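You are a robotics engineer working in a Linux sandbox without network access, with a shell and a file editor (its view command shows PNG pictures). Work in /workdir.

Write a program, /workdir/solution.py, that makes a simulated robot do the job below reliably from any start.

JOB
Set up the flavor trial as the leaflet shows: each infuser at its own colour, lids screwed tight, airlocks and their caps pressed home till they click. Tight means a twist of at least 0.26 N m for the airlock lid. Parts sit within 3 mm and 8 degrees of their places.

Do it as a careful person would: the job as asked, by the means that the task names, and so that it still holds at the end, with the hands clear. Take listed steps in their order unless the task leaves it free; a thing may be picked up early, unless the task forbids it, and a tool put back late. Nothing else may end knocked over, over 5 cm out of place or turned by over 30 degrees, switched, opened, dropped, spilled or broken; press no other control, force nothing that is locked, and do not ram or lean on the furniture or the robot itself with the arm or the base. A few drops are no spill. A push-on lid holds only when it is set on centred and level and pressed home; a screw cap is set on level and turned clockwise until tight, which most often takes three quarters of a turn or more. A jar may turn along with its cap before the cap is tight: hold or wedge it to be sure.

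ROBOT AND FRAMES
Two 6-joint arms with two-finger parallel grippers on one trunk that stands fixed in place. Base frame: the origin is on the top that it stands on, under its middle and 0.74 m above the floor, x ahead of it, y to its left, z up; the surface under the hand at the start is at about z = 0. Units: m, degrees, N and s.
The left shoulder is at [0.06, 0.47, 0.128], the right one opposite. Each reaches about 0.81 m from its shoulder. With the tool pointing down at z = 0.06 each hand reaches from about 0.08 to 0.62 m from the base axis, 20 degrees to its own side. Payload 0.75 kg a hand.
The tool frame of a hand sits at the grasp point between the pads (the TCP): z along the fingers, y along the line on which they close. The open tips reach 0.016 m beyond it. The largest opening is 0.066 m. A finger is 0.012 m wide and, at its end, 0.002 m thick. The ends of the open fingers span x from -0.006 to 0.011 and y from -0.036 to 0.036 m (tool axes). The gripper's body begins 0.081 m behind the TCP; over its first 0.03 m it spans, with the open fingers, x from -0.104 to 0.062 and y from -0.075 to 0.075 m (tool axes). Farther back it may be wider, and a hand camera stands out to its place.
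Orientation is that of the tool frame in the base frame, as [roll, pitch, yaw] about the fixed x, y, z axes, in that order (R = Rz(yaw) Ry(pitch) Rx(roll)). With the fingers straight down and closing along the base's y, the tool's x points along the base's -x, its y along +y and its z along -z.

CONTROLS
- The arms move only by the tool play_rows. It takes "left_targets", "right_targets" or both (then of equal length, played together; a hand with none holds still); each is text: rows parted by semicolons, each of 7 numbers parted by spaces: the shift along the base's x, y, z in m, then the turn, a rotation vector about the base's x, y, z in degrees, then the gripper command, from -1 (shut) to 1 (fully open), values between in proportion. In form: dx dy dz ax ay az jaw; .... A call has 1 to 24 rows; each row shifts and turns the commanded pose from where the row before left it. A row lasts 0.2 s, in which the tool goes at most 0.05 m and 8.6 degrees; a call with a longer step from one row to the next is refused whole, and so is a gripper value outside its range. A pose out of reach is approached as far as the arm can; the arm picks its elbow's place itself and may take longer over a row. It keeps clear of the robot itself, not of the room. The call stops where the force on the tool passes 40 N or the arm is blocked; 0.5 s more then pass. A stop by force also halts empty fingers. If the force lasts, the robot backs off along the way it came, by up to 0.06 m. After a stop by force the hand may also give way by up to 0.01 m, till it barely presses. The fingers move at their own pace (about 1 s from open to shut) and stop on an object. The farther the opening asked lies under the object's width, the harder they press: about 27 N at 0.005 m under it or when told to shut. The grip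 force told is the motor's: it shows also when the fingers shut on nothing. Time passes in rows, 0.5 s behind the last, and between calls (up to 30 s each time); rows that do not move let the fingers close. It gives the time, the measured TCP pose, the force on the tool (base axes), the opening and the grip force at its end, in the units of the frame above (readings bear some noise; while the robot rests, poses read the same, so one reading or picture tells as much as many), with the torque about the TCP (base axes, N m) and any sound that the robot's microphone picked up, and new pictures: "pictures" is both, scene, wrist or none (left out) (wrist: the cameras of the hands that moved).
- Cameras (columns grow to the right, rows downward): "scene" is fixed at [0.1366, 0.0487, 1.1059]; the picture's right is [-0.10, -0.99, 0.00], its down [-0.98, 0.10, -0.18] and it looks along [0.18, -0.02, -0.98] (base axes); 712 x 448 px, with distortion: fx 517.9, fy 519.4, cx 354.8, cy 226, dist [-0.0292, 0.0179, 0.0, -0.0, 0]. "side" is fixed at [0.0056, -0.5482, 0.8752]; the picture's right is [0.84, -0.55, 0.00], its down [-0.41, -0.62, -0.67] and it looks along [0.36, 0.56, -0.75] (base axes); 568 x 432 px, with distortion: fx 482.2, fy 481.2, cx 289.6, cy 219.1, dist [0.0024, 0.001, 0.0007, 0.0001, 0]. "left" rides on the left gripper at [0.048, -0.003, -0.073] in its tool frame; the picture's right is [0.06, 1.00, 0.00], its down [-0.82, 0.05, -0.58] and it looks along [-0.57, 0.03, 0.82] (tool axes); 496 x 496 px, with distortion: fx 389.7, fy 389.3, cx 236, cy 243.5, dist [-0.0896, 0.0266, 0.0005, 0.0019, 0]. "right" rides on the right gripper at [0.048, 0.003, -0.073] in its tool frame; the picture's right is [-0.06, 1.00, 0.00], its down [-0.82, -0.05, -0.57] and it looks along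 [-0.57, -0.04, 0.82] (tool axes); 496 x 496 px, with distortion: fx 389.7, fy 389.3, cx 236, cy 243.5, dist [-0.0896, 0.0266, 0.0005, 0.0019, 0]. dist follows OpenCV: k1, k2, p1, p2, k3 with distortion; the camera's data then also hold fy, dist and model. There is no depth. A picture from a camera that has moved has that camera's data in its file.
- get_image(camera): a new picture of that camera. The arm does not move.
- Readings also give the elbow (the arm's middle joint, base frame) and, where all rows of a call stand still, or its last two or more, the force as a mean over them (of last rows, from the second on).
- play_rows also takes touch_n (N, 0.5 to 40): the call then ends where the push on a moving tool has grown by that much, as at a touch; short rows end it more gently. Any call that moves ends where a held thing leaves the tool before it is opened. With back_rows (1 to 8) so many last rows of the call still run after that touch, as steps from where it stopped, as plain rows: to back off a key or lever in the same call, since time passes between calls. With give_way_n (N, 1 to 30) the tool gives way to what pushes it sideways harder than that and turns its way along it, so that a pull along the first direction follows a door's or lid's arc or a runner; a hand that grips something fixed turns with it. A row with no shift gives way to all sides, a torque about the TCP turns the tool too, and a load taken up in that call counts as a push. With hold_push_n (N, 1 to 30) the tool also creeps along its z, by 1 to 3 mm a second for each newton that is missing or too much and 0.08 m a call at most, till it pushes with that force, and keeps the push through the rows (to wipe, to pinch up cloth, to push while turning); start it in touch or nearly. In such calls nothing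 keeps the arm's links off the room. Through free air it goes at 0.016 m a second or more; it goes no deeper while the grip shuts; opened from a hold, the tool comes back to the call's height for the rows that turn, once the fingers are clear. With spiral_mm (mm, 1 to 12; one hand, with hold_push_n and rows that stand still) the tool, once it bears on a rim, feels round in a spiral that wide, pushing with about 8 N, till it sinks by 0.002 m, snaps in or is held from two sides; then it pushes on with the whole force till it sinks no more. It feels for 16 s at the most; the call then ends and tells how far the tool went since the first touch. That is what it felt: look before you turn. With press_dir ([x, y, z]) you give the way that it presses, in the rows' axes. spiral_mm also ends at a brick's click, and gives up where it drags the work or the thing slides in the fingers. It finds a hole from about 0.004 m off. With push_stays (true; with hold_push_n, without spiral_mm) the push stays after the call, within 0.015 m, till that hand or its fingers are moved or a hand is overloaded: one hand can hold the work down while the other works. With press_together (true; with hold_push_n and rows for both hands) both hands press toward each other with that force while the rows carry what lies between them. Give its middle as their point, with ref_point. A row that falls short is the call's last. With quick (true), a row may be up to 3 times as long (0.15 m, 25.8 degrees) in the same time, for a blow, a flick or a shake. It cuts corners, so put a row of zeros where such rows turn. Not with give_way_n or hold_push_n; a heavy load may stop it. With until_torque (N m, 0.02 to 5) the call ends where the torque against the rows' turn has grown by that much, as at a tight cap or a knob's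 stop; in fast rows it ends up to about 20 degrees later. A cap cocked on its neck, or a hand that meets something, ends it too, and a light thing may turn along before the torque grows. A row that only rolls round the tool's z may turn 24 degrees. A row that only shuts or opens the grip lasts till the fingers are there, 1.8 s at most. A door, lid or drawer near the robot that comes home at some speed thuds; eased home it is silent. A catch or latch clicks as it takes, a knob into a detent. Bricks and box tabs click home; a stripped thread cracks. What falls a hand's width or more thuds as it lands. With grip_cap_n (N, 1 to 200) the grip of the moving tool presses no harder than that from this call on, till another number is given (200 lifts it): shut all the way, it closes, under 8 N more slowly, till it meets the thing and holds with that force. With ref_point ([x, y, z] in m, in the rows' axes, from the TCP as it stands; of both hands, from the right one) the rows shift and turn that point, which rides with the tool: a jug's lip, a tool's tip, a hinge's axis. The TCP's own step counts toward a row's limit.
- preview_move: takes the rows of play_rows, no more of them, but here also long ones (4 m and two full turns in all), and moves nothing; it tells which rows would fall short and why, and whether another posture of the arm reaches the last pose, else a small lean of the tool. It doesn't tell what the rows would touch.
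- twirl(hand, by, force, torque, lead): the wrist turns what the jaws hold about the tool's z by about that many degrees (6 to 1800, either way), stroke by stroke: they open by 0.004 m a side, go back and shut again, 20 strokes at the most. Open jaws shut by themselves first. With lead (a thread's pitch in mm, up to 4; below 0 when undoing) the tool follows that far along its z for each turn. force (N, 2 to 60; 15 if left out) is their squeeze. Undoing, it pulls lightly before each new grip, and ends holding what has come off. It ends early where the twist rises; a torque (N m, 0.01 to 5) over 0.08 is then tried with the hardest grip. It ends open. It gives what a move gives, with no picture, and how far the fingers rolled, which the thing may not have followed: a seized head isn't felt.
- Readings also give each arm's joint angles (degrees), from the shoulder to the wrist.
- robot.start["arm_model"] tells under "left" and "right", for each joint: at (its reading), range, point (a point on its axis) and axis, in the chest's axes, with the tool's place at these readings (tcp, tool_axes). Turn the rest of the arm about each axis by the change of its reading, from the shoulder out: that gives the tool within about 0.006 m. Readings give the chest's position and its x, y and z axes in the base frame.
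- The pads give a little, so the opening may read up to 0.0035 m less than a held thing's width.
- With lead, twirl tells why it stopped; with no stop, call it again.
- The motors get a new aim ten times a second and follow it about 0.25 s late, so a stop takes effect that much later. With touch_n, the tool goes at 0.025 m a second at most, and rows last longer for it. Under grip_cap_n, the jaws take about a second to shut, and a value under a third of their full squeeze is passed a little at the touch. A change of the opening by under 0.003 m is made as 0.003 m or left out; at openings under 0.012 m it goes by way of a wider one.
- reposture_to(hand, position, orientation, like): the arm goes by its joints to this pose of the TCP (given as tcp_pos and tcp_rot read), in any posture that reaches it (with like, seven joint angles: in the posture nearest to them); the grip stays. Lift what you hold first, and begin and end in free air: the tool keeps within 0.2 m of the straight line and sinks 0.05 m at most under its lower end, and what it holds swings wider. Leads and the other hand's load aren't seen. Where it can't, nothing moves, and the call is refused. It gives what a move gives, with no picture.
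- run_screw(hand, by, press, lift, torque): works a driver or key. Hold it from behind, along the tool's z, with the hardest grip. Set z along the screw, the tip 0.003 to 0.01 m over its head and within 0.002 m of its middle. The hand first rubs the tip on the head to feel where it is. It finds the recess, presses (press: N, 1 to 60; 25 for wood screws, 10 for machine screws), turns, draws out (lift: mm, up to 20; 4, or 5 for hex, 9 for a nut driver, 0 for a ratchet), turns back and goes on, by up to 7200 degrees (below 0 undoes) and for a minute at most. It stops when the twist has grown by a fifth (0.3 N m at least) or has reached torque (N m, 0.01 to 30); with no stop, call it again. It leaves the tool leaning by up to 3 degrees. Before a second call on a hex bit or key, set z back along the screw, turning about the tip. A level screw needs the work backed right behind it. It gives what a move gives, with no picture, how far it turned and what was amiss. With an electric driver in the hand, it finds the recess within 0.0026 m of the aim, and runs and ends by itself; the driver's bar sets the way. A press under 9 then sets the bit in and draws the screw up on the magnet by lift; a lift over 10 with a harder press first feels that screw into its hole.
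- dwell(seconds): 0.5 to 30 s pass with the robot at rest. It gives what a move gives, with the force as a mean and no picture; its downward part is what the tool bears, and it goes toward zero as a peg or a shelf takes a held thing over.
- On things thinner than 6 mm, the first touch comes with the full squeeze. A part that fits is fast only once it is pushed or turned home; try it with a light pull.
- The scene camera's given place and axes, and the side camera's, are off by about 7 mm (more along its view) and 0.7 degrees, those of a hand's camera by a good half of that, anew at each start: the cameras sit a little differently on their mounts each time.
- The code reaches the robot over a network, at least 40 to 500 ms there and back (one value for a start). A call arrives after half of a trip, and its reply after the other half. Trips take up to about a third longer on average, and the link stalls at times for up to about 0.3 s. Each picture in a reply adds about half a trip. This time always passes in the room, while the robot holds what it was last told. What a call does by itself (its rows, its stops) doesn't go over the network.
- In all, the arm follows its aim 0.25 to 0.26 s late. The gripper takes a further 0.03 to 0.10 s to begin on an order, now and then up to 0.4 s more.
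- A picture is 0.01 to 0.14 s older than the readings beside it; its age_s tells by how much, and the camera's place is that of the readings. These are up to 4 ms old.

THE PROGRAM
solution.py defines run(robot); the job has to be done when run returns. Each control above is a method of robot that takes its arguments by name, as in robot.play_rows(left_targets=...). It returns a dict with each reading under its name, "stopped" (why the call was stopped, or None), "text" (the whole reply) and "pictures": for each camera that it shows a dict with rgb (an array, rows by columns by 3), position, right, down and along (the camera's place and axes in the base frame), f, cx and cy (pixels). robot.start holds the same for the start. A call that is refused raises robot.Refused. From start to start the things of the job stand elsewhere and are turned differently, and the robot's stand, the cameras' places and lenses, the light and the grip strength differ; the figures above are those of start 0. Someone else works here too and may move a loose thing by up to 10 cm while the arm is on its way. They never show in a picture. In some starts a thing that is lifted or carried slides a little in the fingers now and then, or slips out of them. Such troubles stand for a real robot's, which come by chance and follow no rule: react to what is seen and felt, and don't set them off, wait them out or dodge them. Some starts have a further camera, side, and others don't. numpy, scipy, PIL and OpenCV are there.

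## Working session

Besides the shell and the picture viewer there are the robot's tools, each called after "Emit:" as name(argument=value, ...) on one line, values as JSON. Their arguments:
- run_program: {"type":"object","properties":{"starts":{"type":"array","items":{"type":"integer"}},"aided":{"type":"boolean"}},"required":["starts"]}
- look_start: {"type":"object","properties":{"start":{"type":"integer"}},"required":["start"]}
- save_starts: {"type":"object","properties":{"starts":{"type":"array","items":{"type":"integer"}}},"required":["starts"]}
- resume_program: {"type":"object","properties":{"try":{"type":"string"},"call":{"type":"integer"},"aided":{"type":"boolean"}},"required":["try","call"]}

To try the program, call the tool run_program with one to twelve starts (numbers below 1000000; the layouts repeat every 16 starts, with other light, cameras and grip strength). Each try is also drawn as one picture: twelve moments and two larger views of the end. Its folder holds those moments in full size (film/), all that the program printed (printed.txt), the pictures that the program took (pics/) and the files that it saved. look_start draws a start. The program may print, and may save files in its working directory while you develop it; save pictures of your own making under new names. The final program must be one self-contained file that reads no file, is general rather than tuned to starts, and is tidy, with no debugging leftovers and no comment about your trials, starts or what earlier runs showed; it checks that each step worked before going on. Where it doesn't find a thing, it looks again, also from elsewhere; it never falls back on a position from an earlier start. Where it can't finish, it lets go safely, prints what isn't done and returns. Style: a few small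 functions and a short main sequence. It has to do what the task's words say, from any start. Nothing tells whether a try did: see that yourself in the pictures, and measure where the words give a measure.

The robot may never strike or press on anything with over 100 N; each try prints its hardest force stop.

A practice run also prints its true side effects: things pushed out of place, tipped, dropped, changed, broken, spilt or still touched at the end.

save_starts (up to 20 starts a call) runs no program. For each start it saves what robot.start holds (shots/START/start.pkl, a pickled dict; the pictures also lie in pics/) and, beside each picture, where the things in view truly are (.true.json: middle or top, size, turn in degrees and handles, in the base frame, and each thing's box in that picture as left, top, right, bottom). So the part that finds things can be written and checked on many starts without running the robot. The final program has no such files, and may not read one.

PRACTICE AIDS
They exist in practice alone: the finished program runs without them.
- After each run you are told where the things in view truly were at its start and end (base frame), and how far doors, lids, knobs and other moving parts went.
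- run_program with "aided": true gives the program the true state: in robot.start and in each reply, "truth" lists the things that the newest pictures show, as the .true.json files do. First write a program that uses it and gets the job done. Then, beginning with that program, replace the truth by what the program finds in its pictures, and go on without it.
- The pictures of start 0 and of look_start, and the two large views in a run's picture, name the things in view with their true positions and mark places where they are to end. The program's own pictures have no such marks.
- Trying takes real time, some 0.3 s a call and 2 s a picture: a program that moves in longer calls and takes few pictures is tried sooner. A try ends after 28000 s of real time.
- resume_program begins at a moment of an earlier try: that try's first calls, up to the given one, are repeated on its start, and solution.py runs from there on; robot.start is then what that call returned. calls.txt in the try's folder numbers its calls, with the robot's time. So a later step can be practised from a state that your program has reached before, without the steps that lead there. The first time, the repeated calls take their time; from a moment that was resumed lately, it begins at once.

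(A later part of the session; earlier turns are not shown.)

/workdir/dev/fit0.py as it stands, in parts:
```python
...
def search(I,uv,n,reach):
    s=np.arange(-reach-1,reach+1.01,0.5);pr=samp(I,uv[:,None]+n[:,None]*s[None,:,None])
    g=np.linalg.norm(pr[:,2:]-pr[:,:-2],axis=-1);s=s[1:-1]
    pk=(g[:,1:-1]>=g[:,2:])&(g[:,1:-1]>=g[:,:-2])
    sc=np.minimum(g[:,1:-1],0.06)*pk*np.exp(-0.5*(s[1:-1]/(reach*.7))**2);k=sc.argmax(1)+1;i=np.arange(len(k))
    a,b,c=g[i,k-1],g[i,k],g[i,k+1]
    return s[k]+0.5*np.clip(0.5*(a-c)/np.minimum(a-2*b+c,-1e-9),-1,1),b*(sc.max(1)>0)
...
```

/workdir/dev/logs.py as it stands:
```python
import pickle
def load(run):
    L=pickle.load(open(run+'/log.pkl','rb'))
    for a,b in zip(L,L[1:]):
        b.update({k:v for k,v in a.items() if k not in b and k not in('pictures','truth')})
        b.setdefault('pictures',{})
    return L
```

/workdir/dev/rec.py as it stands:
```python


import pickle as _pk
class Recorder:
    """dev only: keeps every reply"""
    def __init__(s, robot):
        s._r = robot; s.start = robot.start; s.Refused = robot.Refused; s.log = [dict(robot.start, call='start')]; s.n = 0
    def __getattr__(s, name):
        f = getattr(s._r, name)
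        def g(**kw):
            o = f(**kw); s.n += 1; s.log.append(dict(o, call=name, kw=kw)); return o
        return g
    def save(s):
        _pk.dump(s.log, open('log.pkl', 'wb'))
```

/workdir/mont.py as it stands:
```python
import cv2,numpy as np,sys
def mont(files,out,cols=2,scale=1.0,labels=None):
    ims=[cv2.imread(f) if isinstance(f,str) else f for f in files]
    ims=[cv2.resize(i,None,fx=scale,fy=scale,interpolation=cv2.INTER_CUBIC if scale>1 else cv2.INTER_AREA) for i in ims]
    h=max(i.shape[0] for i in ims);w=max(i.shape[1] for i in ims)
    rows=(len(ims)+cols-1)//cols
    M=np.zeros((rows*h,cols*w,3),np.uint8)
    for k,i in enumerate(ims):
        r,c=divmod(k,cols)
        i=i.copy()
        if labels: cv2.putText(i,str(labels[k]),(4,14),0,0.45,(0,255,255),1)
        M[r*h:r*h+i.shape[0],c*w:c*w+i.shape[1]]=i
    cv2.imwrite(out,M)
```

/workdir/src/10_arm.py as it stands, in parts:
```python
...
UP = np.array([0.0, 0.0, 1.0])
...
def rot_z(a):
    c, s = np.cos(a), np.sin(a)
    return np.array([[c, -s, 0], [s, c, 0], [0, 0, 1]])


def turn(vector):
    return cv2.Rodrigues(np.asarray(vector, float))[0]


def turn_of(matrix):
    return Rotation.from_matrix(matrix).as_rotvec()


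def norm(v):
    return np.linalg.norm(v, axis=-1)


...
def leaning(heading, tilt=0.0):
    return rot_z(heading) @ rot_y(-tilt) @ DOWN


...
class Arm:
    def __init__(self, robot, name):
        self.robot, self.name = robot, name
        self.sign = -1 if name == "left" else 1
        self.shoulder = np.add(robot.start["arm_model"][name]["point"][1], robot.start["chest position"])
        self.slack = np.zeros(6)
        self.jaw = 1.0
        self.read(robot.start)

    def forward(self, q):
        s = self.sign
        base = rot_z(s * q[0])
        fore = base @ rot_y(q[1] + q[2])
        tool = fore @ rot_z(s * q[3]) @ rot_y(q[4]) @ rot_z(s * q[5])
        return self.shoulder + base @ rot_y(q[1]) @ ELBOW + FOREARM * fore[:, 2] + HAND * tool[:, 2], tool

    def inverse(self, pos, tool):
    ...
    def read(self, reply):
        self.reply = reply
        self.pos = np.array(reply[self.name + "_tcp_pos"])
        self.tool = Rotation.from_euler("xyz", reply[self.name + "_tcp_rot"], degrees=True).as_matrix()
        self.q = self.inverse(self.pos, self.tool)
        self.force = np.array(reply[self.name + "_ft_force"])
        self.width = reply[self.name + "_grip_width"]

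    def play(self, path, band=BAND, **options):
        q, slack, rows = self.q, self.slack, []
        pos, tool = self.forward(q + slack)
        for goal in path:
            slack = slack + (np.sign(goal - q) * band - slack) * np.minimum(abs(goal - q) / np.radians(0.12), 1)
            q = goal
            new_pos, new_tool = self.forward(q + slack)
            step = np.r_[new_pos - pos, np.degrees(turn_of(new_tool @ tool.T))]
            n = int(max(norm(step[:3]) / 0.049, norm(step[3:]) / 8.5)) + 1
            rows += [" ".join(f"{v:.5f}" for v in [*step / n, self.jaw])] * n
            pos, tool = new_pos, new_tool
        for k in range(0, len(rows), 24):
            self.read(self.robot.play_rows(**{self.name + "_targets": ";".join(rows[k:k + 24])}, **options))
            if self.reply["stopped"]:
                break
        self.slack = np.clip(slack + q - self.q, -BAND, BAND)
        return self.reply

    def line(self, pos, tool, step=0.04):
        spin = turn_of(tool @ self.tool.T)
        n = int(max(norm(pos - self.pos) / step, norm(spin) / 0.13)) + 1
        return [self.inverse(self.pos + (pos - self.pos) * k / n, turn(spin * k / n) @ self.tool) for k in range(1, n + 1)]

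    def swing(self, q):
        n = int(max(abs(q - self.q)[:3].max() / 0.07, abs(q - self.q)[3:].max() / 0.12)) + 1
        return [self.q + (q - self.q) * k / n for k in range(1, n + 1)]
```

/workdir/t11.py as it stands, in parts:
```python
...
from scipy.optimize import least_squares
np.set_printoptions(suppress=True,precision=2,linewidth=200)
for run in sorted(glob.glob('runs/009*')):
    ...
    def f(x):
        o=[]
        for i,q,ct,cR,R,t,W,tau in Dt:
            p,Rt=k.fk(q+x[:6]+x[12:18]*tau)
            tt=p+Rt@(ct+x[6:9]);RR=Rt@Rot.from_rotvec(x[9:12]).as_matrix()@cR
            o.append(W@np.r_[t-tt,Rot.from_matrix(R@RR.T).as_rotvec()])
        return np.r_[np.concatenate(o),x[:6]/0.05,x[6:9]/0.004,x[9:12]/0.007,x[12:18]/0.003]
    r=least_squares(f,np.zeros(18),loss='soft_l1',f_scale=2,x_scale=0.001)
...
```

View /workdir/start0/pics/000_side.png

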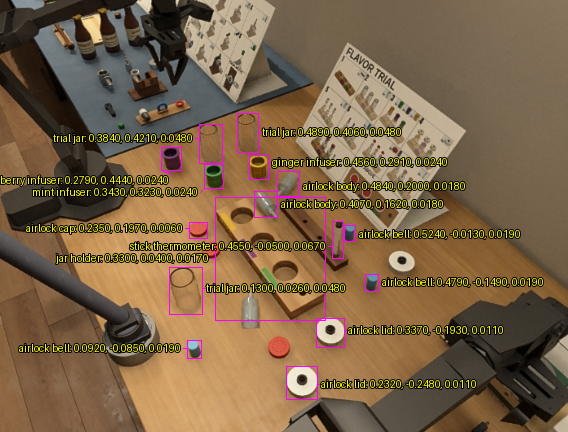

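```bash
cd /workdir && cat > t12.py <<'EOF'
import sys,glob;sys.path.insert(0,'dev')
from logs import load
from mont import mont
import cv2
L=load('runs/005_start12');ims=[];lab=[]
for i,l in enumerate(L):
    for h in('left','right'):
        if h in l['pictures']: ims.append(l['pictures'][h]['rgb'][::-1,::-1,::-1].copy());lab.append(f'{i}{h[0]}')
print(len(ims))
idx=list(range(2,len(ims),3))[:12]
mont([ims[i] for i in idx],'v/a.png',cols=4,scale=0.8,labels=[lab[i] for i in idx])
ims=[]
for run in sorted(glob.glob('runs/009*'))[:6]:
    L=load(run)
    ims.append([l for l in L[1:] if 'scene' in l['pictures']][0]['pictures']['scene']['rgb'][...,::-1].copy())
mont(ims,'v/b.png',cols=2)
EOF
python3 t12.py
```

```text
39
```

View /workdir/v/a.png

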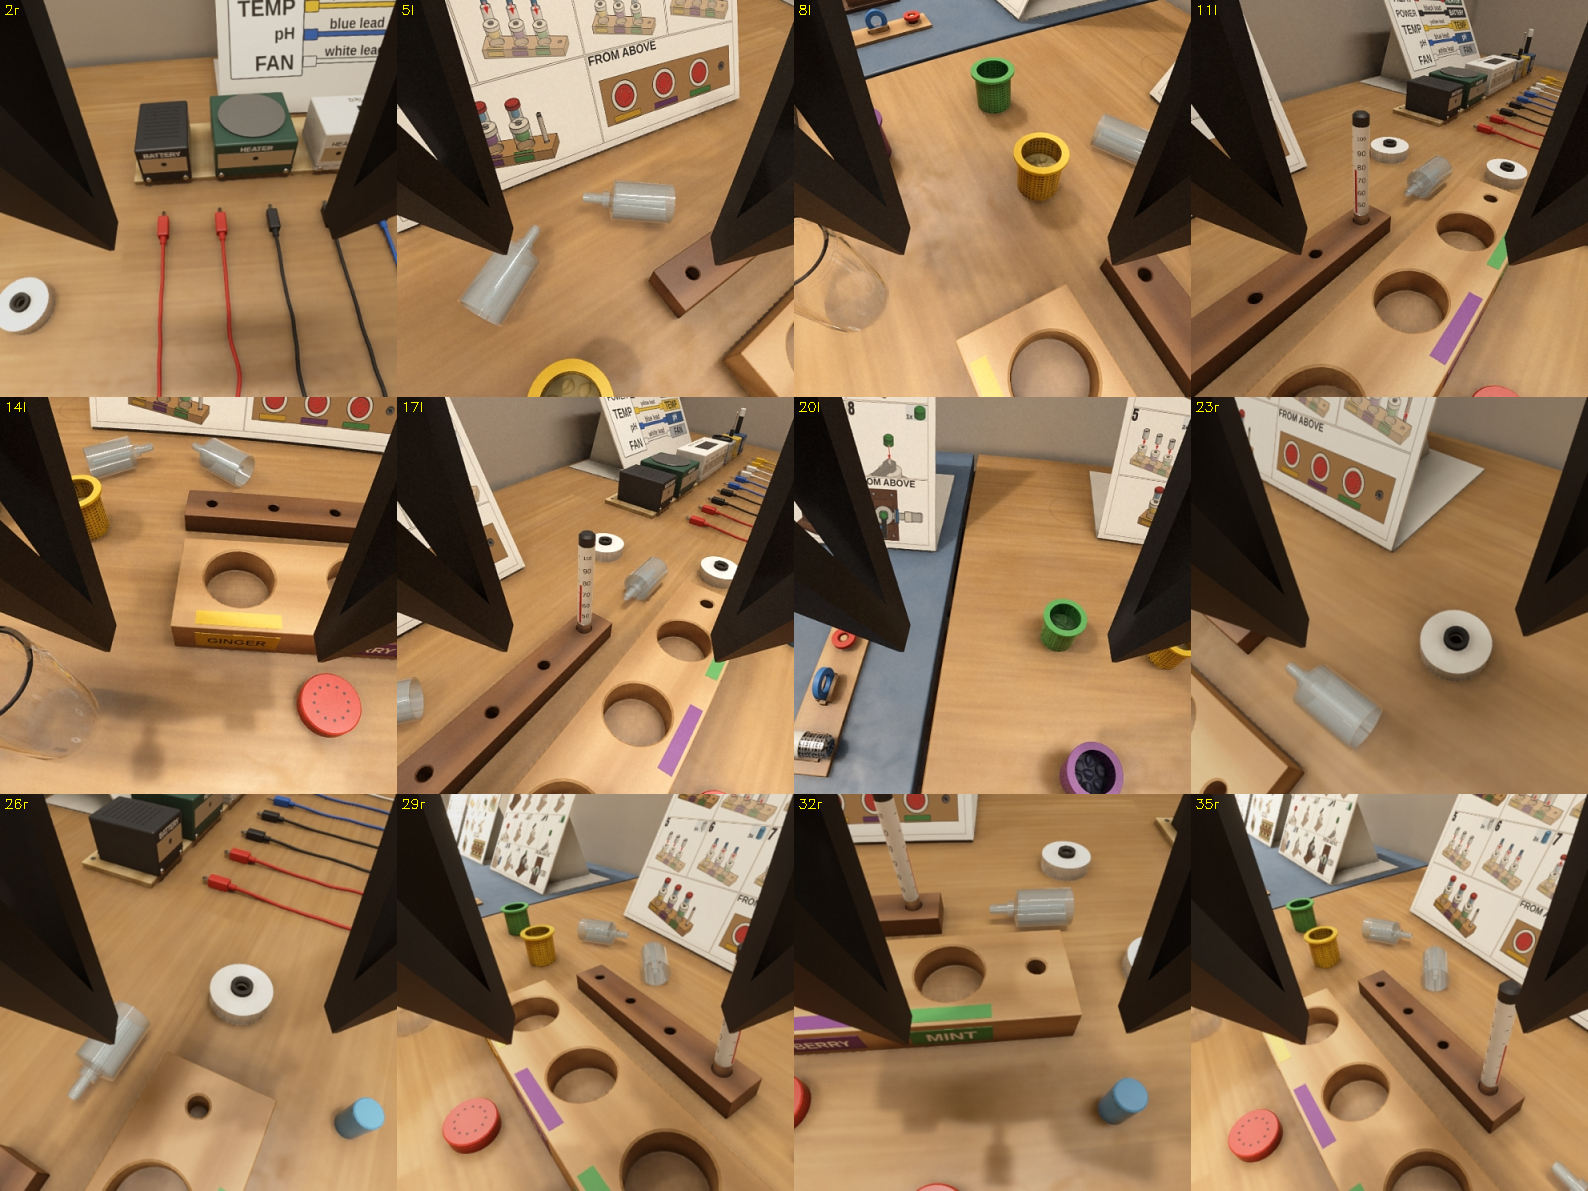

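View /workdir/v/b.png

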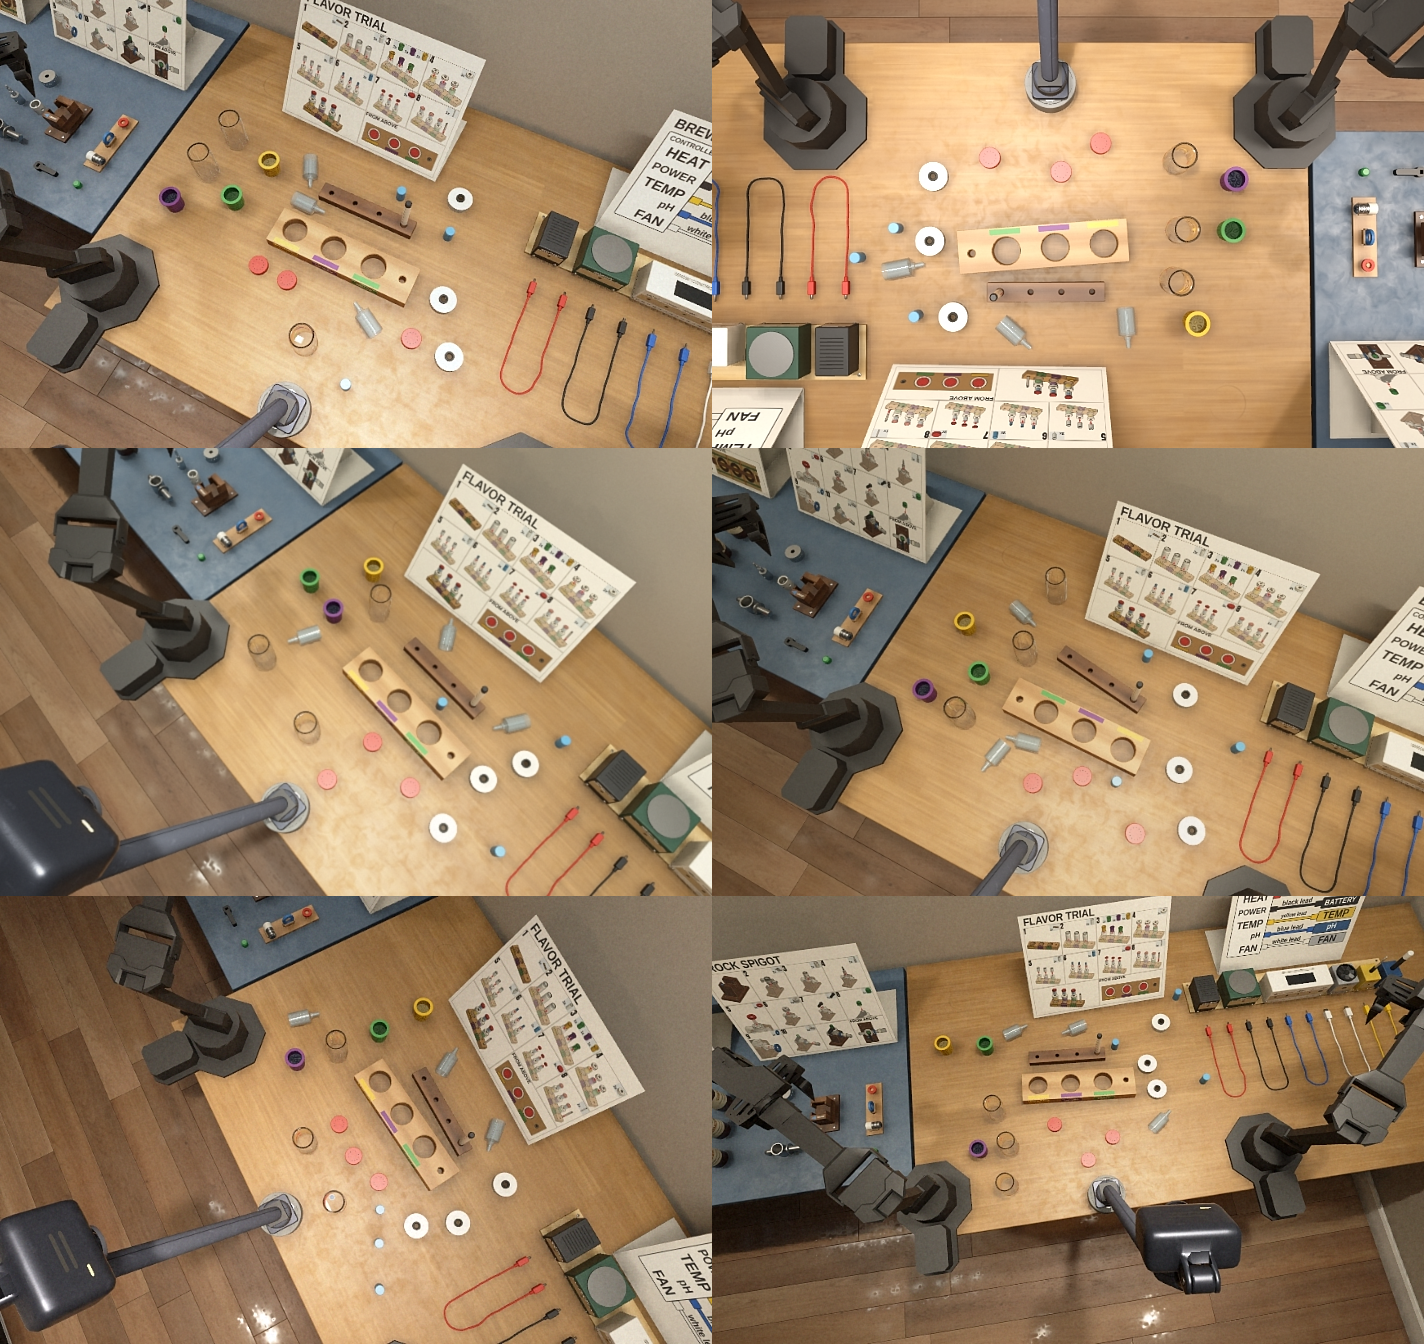

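```bash
cd /workdir && sed -e 's/^    print(run.*$/    OUT.setdefault(int(run[-2:]),{})[h]=r.x[:12].copy();print(run[-2:],h[0],len(Dt),np.degrees(r.x[:6]),(r.x[6:9]*1000).round(1))/' -e 's/x\[12:18\]\/0.003/x[12:18]\/0.00003/' -e 's/^np.set_printoptions/OUT={};np.set_printoptions/' t11.py > t13.py && echo "pickle.dump(OUT,open('dev/offsets.pkl','wb'))" >> t13.py && python3 t13.py | head -6
python3 - <<'EOF'
import re
s=open('/workdir/src/10_arm.py').read()
s=s.replace("        self.slack = np.zeros(6)\n","        self.slack, self.offset = np.zeros(6), np.zeros(6)\n")
s=s.replace("""        self.pos = np.array(reply[self.name + "_tcp_pos"])
        self.tool = Rotation.from_euler("xyz", reply[self.name + "_tcp_rot"], degrees=True).as_matrix()
        self.q = self.inverse(self.pos, self.tool)
""","""        tool = Rotation.from_euler("xyz", reply[self.name + "_tcp_rot"], degrees=True).as_matrix()
        self.q = self.inverse(np.array(reply[self.name + "_tcp_pos"]), tool) + self.offset
        self.pos, self.tool = self.forward(self.q)
        self.moment = np.array(reply[self.name + "_moment"])
""")
s=s.replace("pos, tool = self.forward(q + slack)\n        for","pos, tool = self.forward(q + slack - self.offset)\n        for")
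s=s.replace("new_pos, new_tool = self.forward(q + slack)","new_pos, new_tool = self.forward(q + slack - self.offset)")
open('/workdir/src/10_arm.py','w').write(s)
EOF
cat > dev/x.py <<'EOF'


import os, pickle, re
r = np.radians
np.set_printoptions(suppress=True, precision=1, linewidth=200)
def setup(robot):
    start = int(re.search(r'start(\d+)', os.getcwd()).group(1))
    off = pickle.load(open('/workdir/dev/offsets.pkl', 'rb'))[start]
    arms = [Arm(robot, 'left'), Arm(robot, 'right')]
    for a in arms:
        a.offset = off[a.name][:6]; a.read(robot.start)
    return arms
def note(a, label, goal=None):
    t = a.reply['text']; snd = [l for l in t.split('\n') if not re.match(r'(left|right|chest|t:)', l)]
    print(f"[{a.robot.n}] {label}: pos", (a.pos if goal is None else a.pos - goal) * 1000, 'F', a.force, 'M', (a.moment * 100).round(), 'w %.1f' % (a.width * 1000), 'g', a.reply[a.name + '_gripper_force'], ' '.join(snd)[:260])
def park(a):
    h = -a.sign * r(45)
    a.play(a.swing(a.inverse(np.r_[a.shoulder[:2] + 0.26 * np.array([np.cos(h), np.sin(h)]), 0.33], leaning(h))))
def settle(a, pos, tool, n=4, tol=0.0007):
    for k in range(n):
        if norm((a.pos - pos) * [1, 1, .5]) < tol: break
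        a.play([a.inverse(pos, tool)])
def goto(a, pos, tool, n=3):
    a.play(a.swing(a.inverse(pos, tool))); settle(a, pos, tool, n)
def slide(a, pos, tool=None, step=0.02, **kw):
    a.play(a.line(pos, a.tool if tool is None else tool, step), **kw)
def jaw(a, width, **kw):
    a.jaw = float(np.clip(width / 0.033 - 1, -1, 1)); a.read(a.robot.play_rows(**{a.name + '_targets': f'0 0 0 0 0 0 {a.jaw:.4f}'}, **kw))
def rows(a, R, **kw):
    a.read(a.robot.play_rows(**{a.name + '_targets': ';'.join(' '.join(f'{v:.5f}' for v in [*x, a.jaw]) for x in R)}, **kw))
def pic(a, cam=None):
    return a.robot.get_image(camera=cam or a.name)
def things(rep, name):
    return [t for t in rep['truth'] if name in t['name']]
def near(rep, name, xy):
    return min(things(rep, name), key=lambda t: norm(np.array(t['centre'][:2]) - xy[:2]))
def show(rep, *names):
    for n in names:
        for t in things(rep, n): print('   ', t['name'], t['centre'], 'yaw', t['yaw'], 'tilt', t['tilt'], t['foot_top_z'])
def pocket(h, k):
    return np.array([*h['centre'][:2], 0]) + rot_z(r(h['yaw'])) @ [-0.1184 + k * 0.0953, 0.0042, 0]
def pick(a, pos, tool, up=0.07, width=0.066, **kw):
    goto(a, pos + UP * up, tool, 1)
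    if abs(a.width - width) > 0.002: jaw(a, width)
    slide(a, pos + UP * 0.025, tool); settle(a, pos + UP * 0.025, tool, 2)
    slide(a, pos, tool); settle(a, pos, tool, 2); note(a, 'at grasp', pos)
    jaw(a, 0, **kw); note(a, 'gripped', pos)
    return a.pos.copy(), a.tool.copy()
EOF
cat > dev/e7.py <<'EOF'
def run(robot):
    robot = Recorder(robot); L, R = setup(robot); S = robot.start
    for a in (L, R):
        a.play(a.line(np.r_[a.pos[:2] * 0.7 + a.shoulder[:2] * 0.3, 0.3], a.tool))
    H = things(S, 'holder')[0]; P = pocket(H, 2); print(P)
    a = R; j = np.array(near(S, 'jar', np.array([0.13, 0.026]))['centre']); j[2] = 0
    tool = leaning(r(70))
    goto(a, np.array([0.2, -0.1, 0.22]), tool, 0)
    p, t = pick(a, j + UP * 0.075, tool); pic(a)
    hold = t.T @ (j - p); hold[1] = 0
    slide(a, p + UP * 0.09); pic(a)
    tool = leaning(r(50)); G = P - tool @ hold
    goto(a, G + UP * 0.07, tool, 1); slide(a, G + UP * 0.042, tool); settle(a, G + UP * 0.042, tool); note(a, 'hover', G); pic(a)
    show(pic(a, 'side'), 'jar')
    for z in (0.036, 0.030, 0.024, 0.016, 0.008, 0.002, -0.003):
        slide(a, G + UP * z, tool, touch_n=12); note(a, f'down {z}', G)
    jaw(a, 0.066); slide(a, a.pos + UP * 0.08); show(pic(a), 'jar')
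    robot.save()
EOF
cat > build.sh <<'EOF'
#!/bin/bash
# usage: build.sh [dev files...]  -> solution.py
cd /workdir; cat src/*.py "$@" > solution.py; python3 -m py_compile solution.py && wc -l solution.py
EOF
chmod +x build.sh; ./build.sh dev/rec.py dev/x.py dev/e7.py
```

```text
16 l 7 [-1.02 -0.16  0.06  1.14  0.94  0.3 ] [ 3.4  5.2 -4.5]
16 r 7 [ 1.05 -0.36  0.02 -2.32 -1.3  -1.75] [ 1.6 -2.7  0.3]
17 l 7 [ 1.57  0.73 -0.22 -4.95  0.02 -0.46] [ 2.4 -1.6 -5.5]
17 r 7 [ 0.97  0.21  0.78 -4.04 -0.91  0.51] [-2.8 -1.2 -6.1]
18 l 7 [ 1.82  0.67  0.07 -4.43 -0.92 -1.06] [ 4.  -2.2 -8.4]
18 r 7 [ 0.53 -0.16  0.19 -1.4  -0.32 -0.24] [-1.4 -0.7 -5.1]
183 solution.py
```

Emit:
run_program(starts=[16], aided=true)

```text
start 16: the program ran to its end; ended at 38 s after 33 calls; force stops 0; side effects: none; picture: runs/010_start16/film.png
truly, at the start (base frame, m): jar holder middle [0.33, 0.04, 0.017], turned -90.0 degrees; trial jar middle [0.13, 0.026, 0.048], turned -160.0 degrees; ginger infuser middle [0.456, 0.291, 0.024], turned 6.0 degrees; airlock bell middle [0.479, -0.149, 0.019], turned 88.0 degrees; trial jar middle [0.384, 0.421, 0.048], turned -169.0 degrees; berry infuser middle [0.279, 0.444, 0.024], turned 23.0 degrees; airlock bell middle [0.524, -0.013, 0.019], turned 76.0 degrees; trial jar middle [0.489, 0.406, 0.048], turned -41.0 degrees; mint infuser middle [0.343, 0.323, 0.024], turned -74.0 degrees; airlock bell middle [0.092, -0.085, 0.019], turned 157.0 degrees; stick thermometer middle [0.455, -0.05, 0.067], turned -90.0 degrees; airlock lid middle [0.232, -0.248, 0.011], turned 132.0 degrees; airlock body middle [0.407, 0.162, 0.018], turned -157.0 degrees; airlock cap middle [0.235, 0.197, 0.006], turned 169.0 degrees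; airlock lid middle [0.337, -0.193, 0.011], turned -29.0 degrees; airlock body middle [0.484, 0.2, 0.018], turned 142.0 degrees
truly, at the end (base frame, m): jar holder middle [0.329, 0.04, 0.017], turned -90.0 degrees; trial jar middle [0.333, -0.031, 0.056], turned -177.0 degrees; ginger infuser middle [0.456, 0.291, 0.024], turned 6.0 degrees; airlock bell middle [0.479, -0.149, 0.019], turned 88.0 degrees; trial jar middle [0.384, 0.421, 0.048], turned -169.0 degrees; berry infuser middle [0.279, 0.444, 0.024], turned 23.0 degrees; airlock bell middle [0.524, -0.013, 0.019], turned 76.0 degrees; trial jar middle [0.489, 0.406, 0.048], turned -41.0 degrees; mint infuser middle [0.343, 0.323, 0.024], turned -74.0 degrees; airlock bell middle [0.092, -0.085, 0.019], turned 157.0 degrees; stick thermometer middle [0.455, -0.05, 0.067], turned -90.0 degrees; airlock lid middle [0.232, -0.248, 0.011], turned 132.0 degrees; airlock body middle [0.407, 0.162, 0.018], turned -157.0 degrees; airlock cap middle [0.235, 0.197, 0.006], turned 169.0 degrees; airlock lid middle [0.337, -0.193, 0.011], turned -29.0 degrees; airlock body middle [0.484, 0.2, 0.018], turned 142.0 degrees
[ 0.3 -0.   0. ]
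[10] at grasp: pos [ 1.4 -1.1 -2.4] F [ 1.2  5.2 -3.3] M [-6.  5. -2.] w 66.1 g 0.0 
[11] gripped: pos [ 1.7 -1.1 -2. ] F [ 0.1 -2.3 -0.8] M [ 8.  6. -5.] w 51.3 g 30.8 
[21] hover: pos [-0.9 -2.7 40.9] F [-1.4 -2.1 -5.3] M [12.  1.  2.] w 51.3 g 31.1 
    jar holder [0.33, 0.04, 0.017] yaw -90.0 tilt 0 [0.0, 0.034]
    trial jar [0.33, -0.036, 0.087] yaw 180.0 tilt 1 [0.039, 0.135]
    trial jar [0.384, 0.421, 0.048] yaw -169.0 tilt 0 [0.0, 0.095]
    trial jar [0.489, 0.406, 0.048] yaw -41.0 tilt 0 [0.0, 0.095]
[24] down 0.036: pos [ 0.1 -1.8 37.2] F [ 1.4 -0.3 -1.8] M [ 5. -4.  1.] w 51.3 g 31.1 stopped in row 1 (right hand): the force on the tool changed by as much as was asked; the commanded pose now lies on the row's line, as far along as the tool got
[25] down 0.03: pos [ 1.8  0.3 31.1] F [3.4 4.4 1.5] M [-6. 10. -6.] w 51.3 g 30.9 
[26] down 0.024: pos [ 0.5 -1.6 25. ] F [4.2 4.6 2.3] M [-4.  1. -8.] w 51.3 g 30.4 
[27] down 0.016: pos [-0.5 -3.  17.5] F [2.  2.  6.1] M [-13.  -5.  -5.] w 51.0 g 29.6 
[28] down 0.008: pos [-0.1 -2.1 10.7] F [ 1.2 -0.6  8.3] M [-17.   3.  -1.] w 51.0 g 29.5 
[29] down 0.002: pos [1.9 0.4 8.9] F [ 1.  -1.6 15.1] M [-3. -1.  0.] w 50.8 g 29.4 
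[30] down -0.003: pos [2.2 0.5 8.6] F [ -4.3 -10.   21.2] M [ 16. -19.  10.] w 50.8 g 28.7 
    jar holder [0.329, 0.04, 0.017] yaw -90.0 tilt 0 [0.0, 0.034]
    trial jar [0.333, -0.031, 0.056] yaw -177.0 tilt 0 [0.008, 0.103]
    trial jar [0.384, 0.421, 0.048] yaw -169.0 tilt 0 [0.0, 0.095]
    trial jar [0.489, 0.406, 0.048] yaw -41.0 tilt 0 [0.0, 0.095]
```

```bash
cd /workdir && cat > pm.py <<'EOF'
import sys,glob,cv2
from mont import mont
# pm.py run [pattern] [cols] [scale] : montage of the program's pictures (hand cams turned upright)
run=sys.argv[1];pat=sys.argv[2] if len(sys.argv)>2 else '*'
fs=[f for p in pat.split(',') for f in sorted(glob.glob(f'runs/{run}*/pics/{p}.png'))]
fs=[f for f in fs if '/000_' not in f or pat!='*']
ims=[cv2.imread(f) for f in fs];ims=[i[::-1,::-1].copy() if f.endswith(('left.png','right.png')) else i for i,f in zip(ims,fs)]
mont(ims,'v/a.png',cols=int(sys.argv[3]) if len(sys.argv)>3 else 3,scale=float(sys.argv[4]) if len(sys.argv)>4 else 1,labels=[f.split('/')[-1][:-4] for f in fs]);print(len(fs))
EOF
python3 pm.py 010 '*' 3 0.9; python3 - <<'EOF'
import sys;sys.path.insert(0,'/workdir/dev')
from logs import load
import numpy as np
np.set_printoptions(suppress=True,precision=2,linewidth=200)
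L=load('/workdir/runs/010_start16')
for i in range(14,26):
    l=L[i]
    if l['call']=='play_rows': print(i,l['t'],np.array(l['right_tcp_pos'])*1000,l['right_joint angles'],l['kw']['right_targets'].split(';')[-1],len(l['kw']['right_targets'].split(';')))
EOF
```

```text
5
15 20.6 [332.9 -37.1 147.5] [56.7, 33.3, 0.0, 56.5, 2.7, 91.0, 9.9] 0.03193 -0.01603 -0.00228 0.18463 -0.04513 -3.34827 -1.00000 6
16 21.5 [332.6 -37.  139.9] [56.8, 34.3, 0.0, 56.3, 2.6, 91.4, 9.6] -0.00293 0.00047 -0.00887 -1.16379 0.34569 0.62719 -1.00000 1
17 22.6 [332.5 -34.9 113.3] [57.1, 34.6, 0.0, 60.8, 2.1, 86.0, 9.5] -0.00016 -0.00032 -0.01734 -0.29200 0.03343 -0.12756 -1.00000 2
18 23.5 [331.1 -35.7 110. ] [57.1, 34.6, 0.0, 61.4, 2.2, 85.7, 9.6] 0.00166 -0.00304 0.00582 0.55943 -0.07684 -0.73422 -1.00000 1
19 24.4 [331.2 -35.6 109.6] [57.1, 34.6, 0.0, 61.5, 2.3, 85.5, 9.6] 0.00261 0.00028 0.00485 0.50927 -0.21592 -0.37092 -1.00000 1
20 25.2 [333.  -37.3 110.2] [56.8, 34.6, 0.0, 61.5, 2.5, 85.7, 9.7] 0.00157 -0.00130 0.00302 0.07585 -0.05287 -0.26784 -1.00000 1
21 26.1 [331.6 -39.9 111.1] [56.8, 34.5, 0.0, 61.4, 2.3, 86.6, 9.8] -0.00217 0.00116 0.00189 -0.06344 -0.23694 0.47910 -1.00000 1
24 28.0 [332.6 -39.  107.3] [56.8, 34.5, 0.0, 62.2, 2.3, 85.3, 9.8] -0.00096 -0.00025 -0.01307 -0.33939 0.15038 0.35209 -1.00000 1
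25 29.1 [334.4 -37.  101.1] [56.8, 34.5, 0.0, 63.4, 2.2, 83.3, 9.8] -0.00043 0.00158 -0.01112 -0.06563 0.16309 0.13612 -1.00000 1
```

View /workdir/v/a.png

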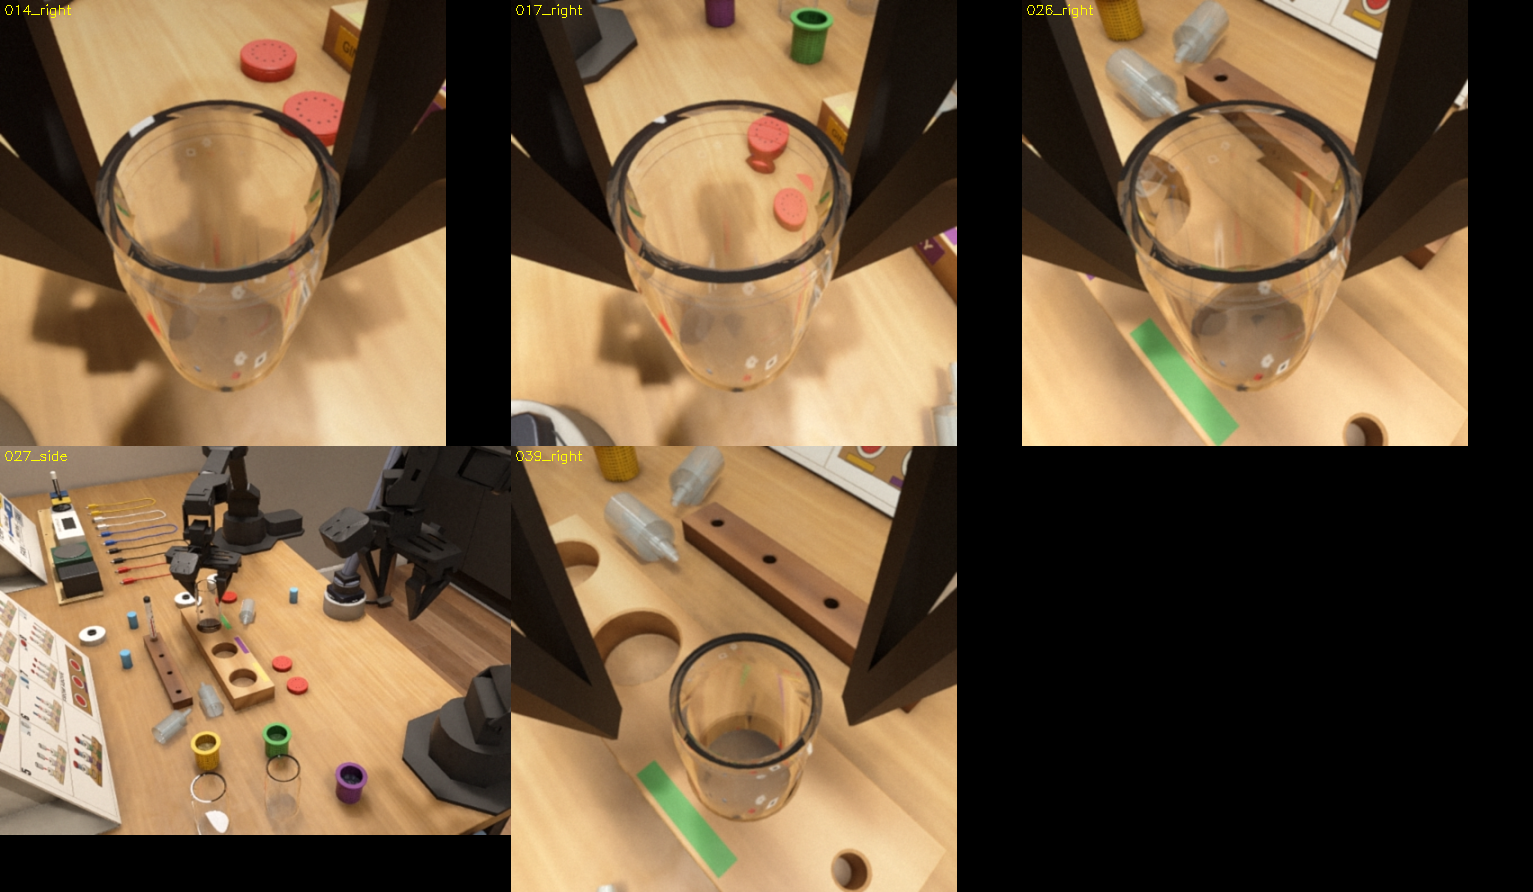

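```bash
cd /workdir && cat > jc.py <<'EOF'
import sys,glob;sys.path.insert(0,'/workdir/dev')
from logs import load
import numpy as np,types
exec(open('src/10_arm.py').read())
np.set_printoptions(suppress=True,precision=2,linewidth=200,sign=' ',floatmode='fixed')
def table(run,h):
    L=load(run);a=Arm(types.SimpleNamespace(start=L[0]),h);p,R=a.pos.copy(),a.tool.copy();out=[]
    for i,l in enumerate(L[1:],1):
        if l['call'] not in('play_rows','dwell'):continue
        rows=l['kw'].get(h+'_targets','')
        if not rows and l['call']!='dwell':continue
        for row in filter(None,rows.split(';')):
            v=np.array(row.split(),float);p=p+v[:3];R=turn(np.radians(v[3:6]))@R
        a.read(l);out.append((i,l['t'],np.degrees(a.inverse(p,R)),np.degrees(a.q),l['stopped']))
        if l['stopped']:break
    return out
if __name__=='__main__':
    T=table(glob.glob(f'runs/{sys.argv[1]}*')[0],sys.argv[2])
    for p,t in zip(T,T[1:]): print('%3d %5.1f'%t[:2],'dcmd',t[2]-p[2],'dq',t[3]-p[3],'q-cmd',t[3]-t[2])
EOF
python3 jc.py 010 right
```

```text
  3   7.0 dcmd [ 67.88  29.91 -15.48   2.45 -12.69   1.50] dq [ 67.87  28.97 -14.76   2.05 -12.66   1.30] q-cmd [-0.23 -0.52  0.97 -0.30 -0.24 -0.05]
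  4   8.9 dcmd [ 12.65  22.97 -20.61   0.13  -2.82  12.65] dq [ 12.72  22.95 -19.79   0.10  -3.29  12.39] q-cmd [-0.17 -0.54  1.78 -0.33 -0.71 -0.31]
  5   9.8 dcmd [-0.44 -0.93 -0.76  0.07  0.44  0.05] dq [ 0.02  0.13 -1.56 -0.02  0.91  0.16] q-cmd [ 0.29  0.52  0.98 -0.42 -0.25 -0.20]
  6  11.1 dcmd [-0.15  1.64  7.98  0.09 -8.49 -0.36] dq [-0.05  0.61  7.50  0.01 -8.63  0.02] q-cmd [ 0.39 -0.51  0.50 -0.49 -0.38  0.18]
  7  11.9 dcmd [-0.10  0.30  0.06  0.08  0.29 -0.14] dq [-0.05  0.36  0.13  0.07  0.21 -0.05] q-cmd [ 0.45 -0.44  0.58 -0.50 -0.47  0.27]
  8  13.0 dcmd [-0.06  1.10  3.00  0.01 -4.06 -0.11] dq [-0.23  1.14  2.76  0.21 -3.64 -0.02] q-cmd [ 0.28 -0.40  0.34 -0.29 -0.04  0.36]
  9  13.9 dcmd [ 0.44 -0.22  0.04 -0.24 -0.35 -0.07] dq [-0.02  0.08  0.41 -0.17 -0.75 -0.12] q-cmd [-0.18 -0.11  0.71 -0.23 -0.45  0.32]
 10  14.8 dcmd [ 0.20 -0.64 -0.88 -0.03  0.42  0.20] dq [ 0.03 -0.01 -0.03 -0.07  0.17  0.06] q-cmd [-0.34  0.51  1.55 -0.27 -0.69  0.17]
 11  16.4 dcmd [ 0.00  0.00  0.00  0.00  0.00  0.00] dq [ 0.01  0.01 -0.09 -0.10  0.11 -0.07] q-cmd [-0.34  0.52  1.46 -0.38 -0.58  0.10]
 13  18.4 dcmd [ -0.00  -2.15 -13.75   0.01  15.87   0.04] dq [  0.14  -1.54 -13.46  -0.01  15.71   0.03] q-cmd [-0.19  1.13  1.75 -0.40 -0.74  0.09]
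 15  20.6 dcmd [-24.26   3.44  -1.92   0.39  -1.76  -4.03] dq [-24.18   2.07  -2.39   0.50  -1.48  -3.81] q-cmd [-0.11 -0.24  1.28 -0.29 -0.47  0.31]
 16  21.5 dcmd [ 0.44  0.77  0.37 -0.35  0.04 -0.19] dq [ 0.08  1.04 -0.33 -0.11  0.43 -0.21] q-cmd [-0.47  0.04  0.59 -0.06 -0.07  0.30]
 17  22.6 dcmd [ 0.09  0.21  5.50 -0.24 -5.58  0.09] dq [ 0.33  0.33  4.50 -0.49 -5.35 -0.08] q-cmd [-0.23  0.15 -0.41 -0.30  0.16  0.13]
 18  23.5 dcmd [-0.44 -0.99  0.60  0.25 -0.13  0.27] dq [ 0.02 -0.03  0.69  0.15 -0.39 -0.00] q-cmd [ 0.23  1.12 -0.32 -0.40 -0.10 -0.14]
 19  24.4 dcmd [-0.27 -0.17 -0.64  0.10  0.26  0.11] dq [-0.04  0.03  0.03  0.10 -0.08  0.05] q-cmd [ 0.46  1.31  0.35 -0.40 -0.43 -0.20]
 20  25.2 dcmd [-0.23 -0.20 -0.24 -0.00  0.34  0.06] dq [-0.32 -0.07  0.01  0.12  0.14  0.08] q-cmd [ 0.36  1.44  0.60 -0.27 -0.64 -0.18]
 21  26.1 dcmd [ 0.37 -0.13 -0.14 -0.23  0.20 -0.09] dq [-0.01 -0.04 -0.08 -0.06  0.94  0.13] q-cmd [-0.01  1.54  0.66 -0.10  0.10  0.04]
 24  28.0 dcmd [ 0.10  0.41  1.80 -0.06 -1.83 -0.33] dq [ 0.00 -0.08  0.86 -0.10 -1.36 -0.04] q-cmd [-0.10  1.04 -0.28 -0.14  0.57  0.33]
```

```bash
cd /workdir && cat dev/e4.py dev/e5.py dev/plot.py | head -80; ls runs/006* runs/007*; python3 jc.py 007 right | head -50
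```

```text
exec_src=None
def Ry(a): c,s=np.cos(a),np.sin(a);return np.array([[c,0,s],[0,1,0],[-s,0,c]])
def Rz(a): c,s=np.cos(a),np.sin(a);return np.array([[c,-s,0],[s,c,0],[0,0,1]])
def fk(q,s):
    A=Rz(s*q[0]);B=A@Ry(q[1]+q[2]);R=B@Rz(s*q[3])@Ry(q[4])@Rz(s*q[5])
    return np.array([0.06,-0.47*s,0.128])+A@Ry(q[1])@[0.0595,0,0.3]+B[:,2]*0.3+R[:,2]*0.2,R
def ik(p,R,s):
    w=p-0.2*R[:,2]-[0.06,-0.47*s,0.128];a=np.arctan2(w[1],w[0]);r=np.hypot(w[0],w[1]);d=np.hypot(r,w[2]);l=np.hypot(0.0595,0.3);b=np.arctan2(0.0595,0.3)
    q2=np.arctan2(r,w[2])-np.arccos((l*l+d*d-0.09)/(2*l*d))-b;q3=np.pi-np.arccos((l*l+0.09-d*d)/(0.6*l))+b
    M=(Rz(a)@Ry(q2+q3)).T@R
    return np.array([s*a,q2,q3,s*np.arctan2(M[1,2],M[0,2]),np.arccos(M[2,2]),s*np.arctan2(M[2,1],-M[2,0])])
def run(robot):
    np.set_printoptions(suppress=True,precision=2,linewidth=200)
    keep(robot.start);rng=np.random.default_rng(0)
    L=Arm(robot,'left');s=-1
    # slow triangle waves, every joint at once, one reading per small step
    for p,o in (((0.3,0.15,0.2),(-50,15)),((0.33,0.03,0.16),(-50,0)),((0.2,0.3,0.2),(-50,0))):
        L.go(p,ori(*o));L.go(p,ori(*o))
        qc=ik(L.cp,L.cR.as_matrix(),s)
        for k in range(48):
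            sg=1 if (k+6)//12%2==0 else -1
            qc=qc+np.radians(np.array([0.12,0.2,-0.2,0.12,0.12,0.15])*sg)
            pp,RR=fk(qc,s)
            L.rows([[*(pp-L.cp),*(Rot.from_matrix(RR)*L.cR.inv()).as_rotvec(degrees=True)]]);LOG[-1]['tag']=p
        for k in range(4): L.rows([[0]*6]);LOG[-1]['tag']=p
    save()
def run(robot):
    keep(robot.start)
    L=Arm(robot,'left');R=Arm(robot,'right')
    L.go([0.3,0.3,0.3],ori(-45,20));L.go([0.3,0.17,0.33],ori(-90,62))
    R.go([0.3,-0.3,0.25],ori(0,0))
    for sp in (0,90,180):
        R.go([0.3,-0.13,0.2],ori(sp,0));R.go([0.3,-0.13,0.2],ori(sp,0))
        keep(robot.get_image(camera='left'),hand='left',sp=sp)
        if sp<180:
            R.jaw=-1;R.rows([[0]*6]*2);keep(robot.get_image(camera='left'),hand='left',sp=sp);keep(robot.get_image(camera='right'),hand='right');R.jaw=1
    save()
import cv2,numpy as np
COL=[(200,0,0),(0,0,220),(0,150,0),(0,140,200),(160,0,160),(90,90,90)]
def plot(series,title='',w=300,h=200):
    im=np.full((h,w,3),255,np.uint8);S=[np.array(s,float) for s in series]
    S=[np.c_[np.arange(len(s)),s] if s.ndim==1 else s for s in S]
    A=np.vstack(S);lo,hi=A.min(0),A.max(0);sp=np.maximum(hi-lo,1e-9)
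    for s,c in zip(S,COL*5):
        P=np.c_[8+(s[:,0]-lo[0])/sp[0]*(w-16),h-8-(s[:,1]-lo[1])/sp[1]*(h-30)].round().astype(np.int32)
        cv2.polylines(im,[P],False,c,1,cv2.LINE_AA)
        for p in P:cv2.circle(im,tuple(int(v) for v in p),2,c,-1)
    cv2.putText(im,f'{title} [{lo[1]:.2f},{hi[1]:.2f}]',(4,13),0,0.42,(0,0,0),1);cv2.rectangle(im,(0,0),(w-1,h-1),(0,0,0))
    return im
runs/006_start14:
calls.txt
film
film.png
log.pkl
pics
printed.txt
solution.py

runs/007_start14:
calls.txt
film
film.png
log.pkl
pics
printed.txt
solution.pyTraceback (most recent call last):
  File "/workdir/jc.py", line 18, in <module>
    T=table(glob.glob(f'runs/{sys.argv[1]}*')[0],sys.argv[2])
  File "/workdir/jc.py", line 9, in table
    if l['call'] not in('play_rows','dwell'):continue
       ~^^^^^^^^
KeyError: 'call'
```

```bash
cd /workdir && cat > dev/e8.py <<'EOF'
def run(robot):
    robot = Recorder(robot); L, R = setup(robot); S = robot.start; a = R
    np.set_printoptions(suppress=True, precision=2, linewidth=200, sign=' ', floatmode='fixed')
    a.play(a.line(np.r_[a.pos[:2] * 0.7 + a.shoulder[:2] * 0.3, 0.3], a.tool))
    G = np.array([0.333, -0.03, 0.16]); tool = leaning(r(50)); goto(a, G, tool, 2)
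    q0 = a.q.copy()
    def say(t): print(t, np.degrees(a.q - q0), (a.pos - G) * 1000, a.force)
    def jrows(Q):
        out = []; p, t = a.forward(Q[0])
        for q in Q[1:]:
            p2, t2 = a.forward(q); out.append(np.r_[p2 - p, np.degrees(turn_of(t2 @ t.T))]); p, t = p2, t2
        rows(a, out)
    for k in range(5):
        rows(a, [[0, 0, .03, 0, 0, 0]]); rows(a, [[0, 0, -.015, 0, 0, 0]] * 2); say('fast')
    a.read(robot.dwell(seconds=2)); say('dwell')
    for k in range(5):
        rows(a, [[0, 0, .03, 0, 0, 0]]); rows(a, [[0, 0, -.003, 0, 0, 0]] * 10); say('slow')
    a.read(robot.dwell(seconds=2)); say('dwell')
    for k in range(5):
        rows(a, [[0.02 * (-1) ** k, 0.02 * (-1) ** (k // 2), .02, 0, 0, 0], [-0.02 * (-1) ** k, -0.02 * (-1) ** (k // 2), -.02, 0, 0, 0]])
        jrows([q0] + [q0 + r(np.array([1, 1.5, -1.5, 1, 1, 1])) * (-1) ** i * (1 - i / 12) for i in range(13)]); say('dither')
    for j in (4, 3, 0):
        e = np.eye(6)[j]; x = 0
        for k in range(16):
            d = 0.15 if k < 8 else -0.15
            jrows([q0 + e * r(x), q0 + e * r(x + d)]); x += d; say(f'j{j + 1} {x:.2f}')
EOF
./build.sh dev/rec.py dev/x.py dev/e8.py
```

```text
191 solution.py
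```

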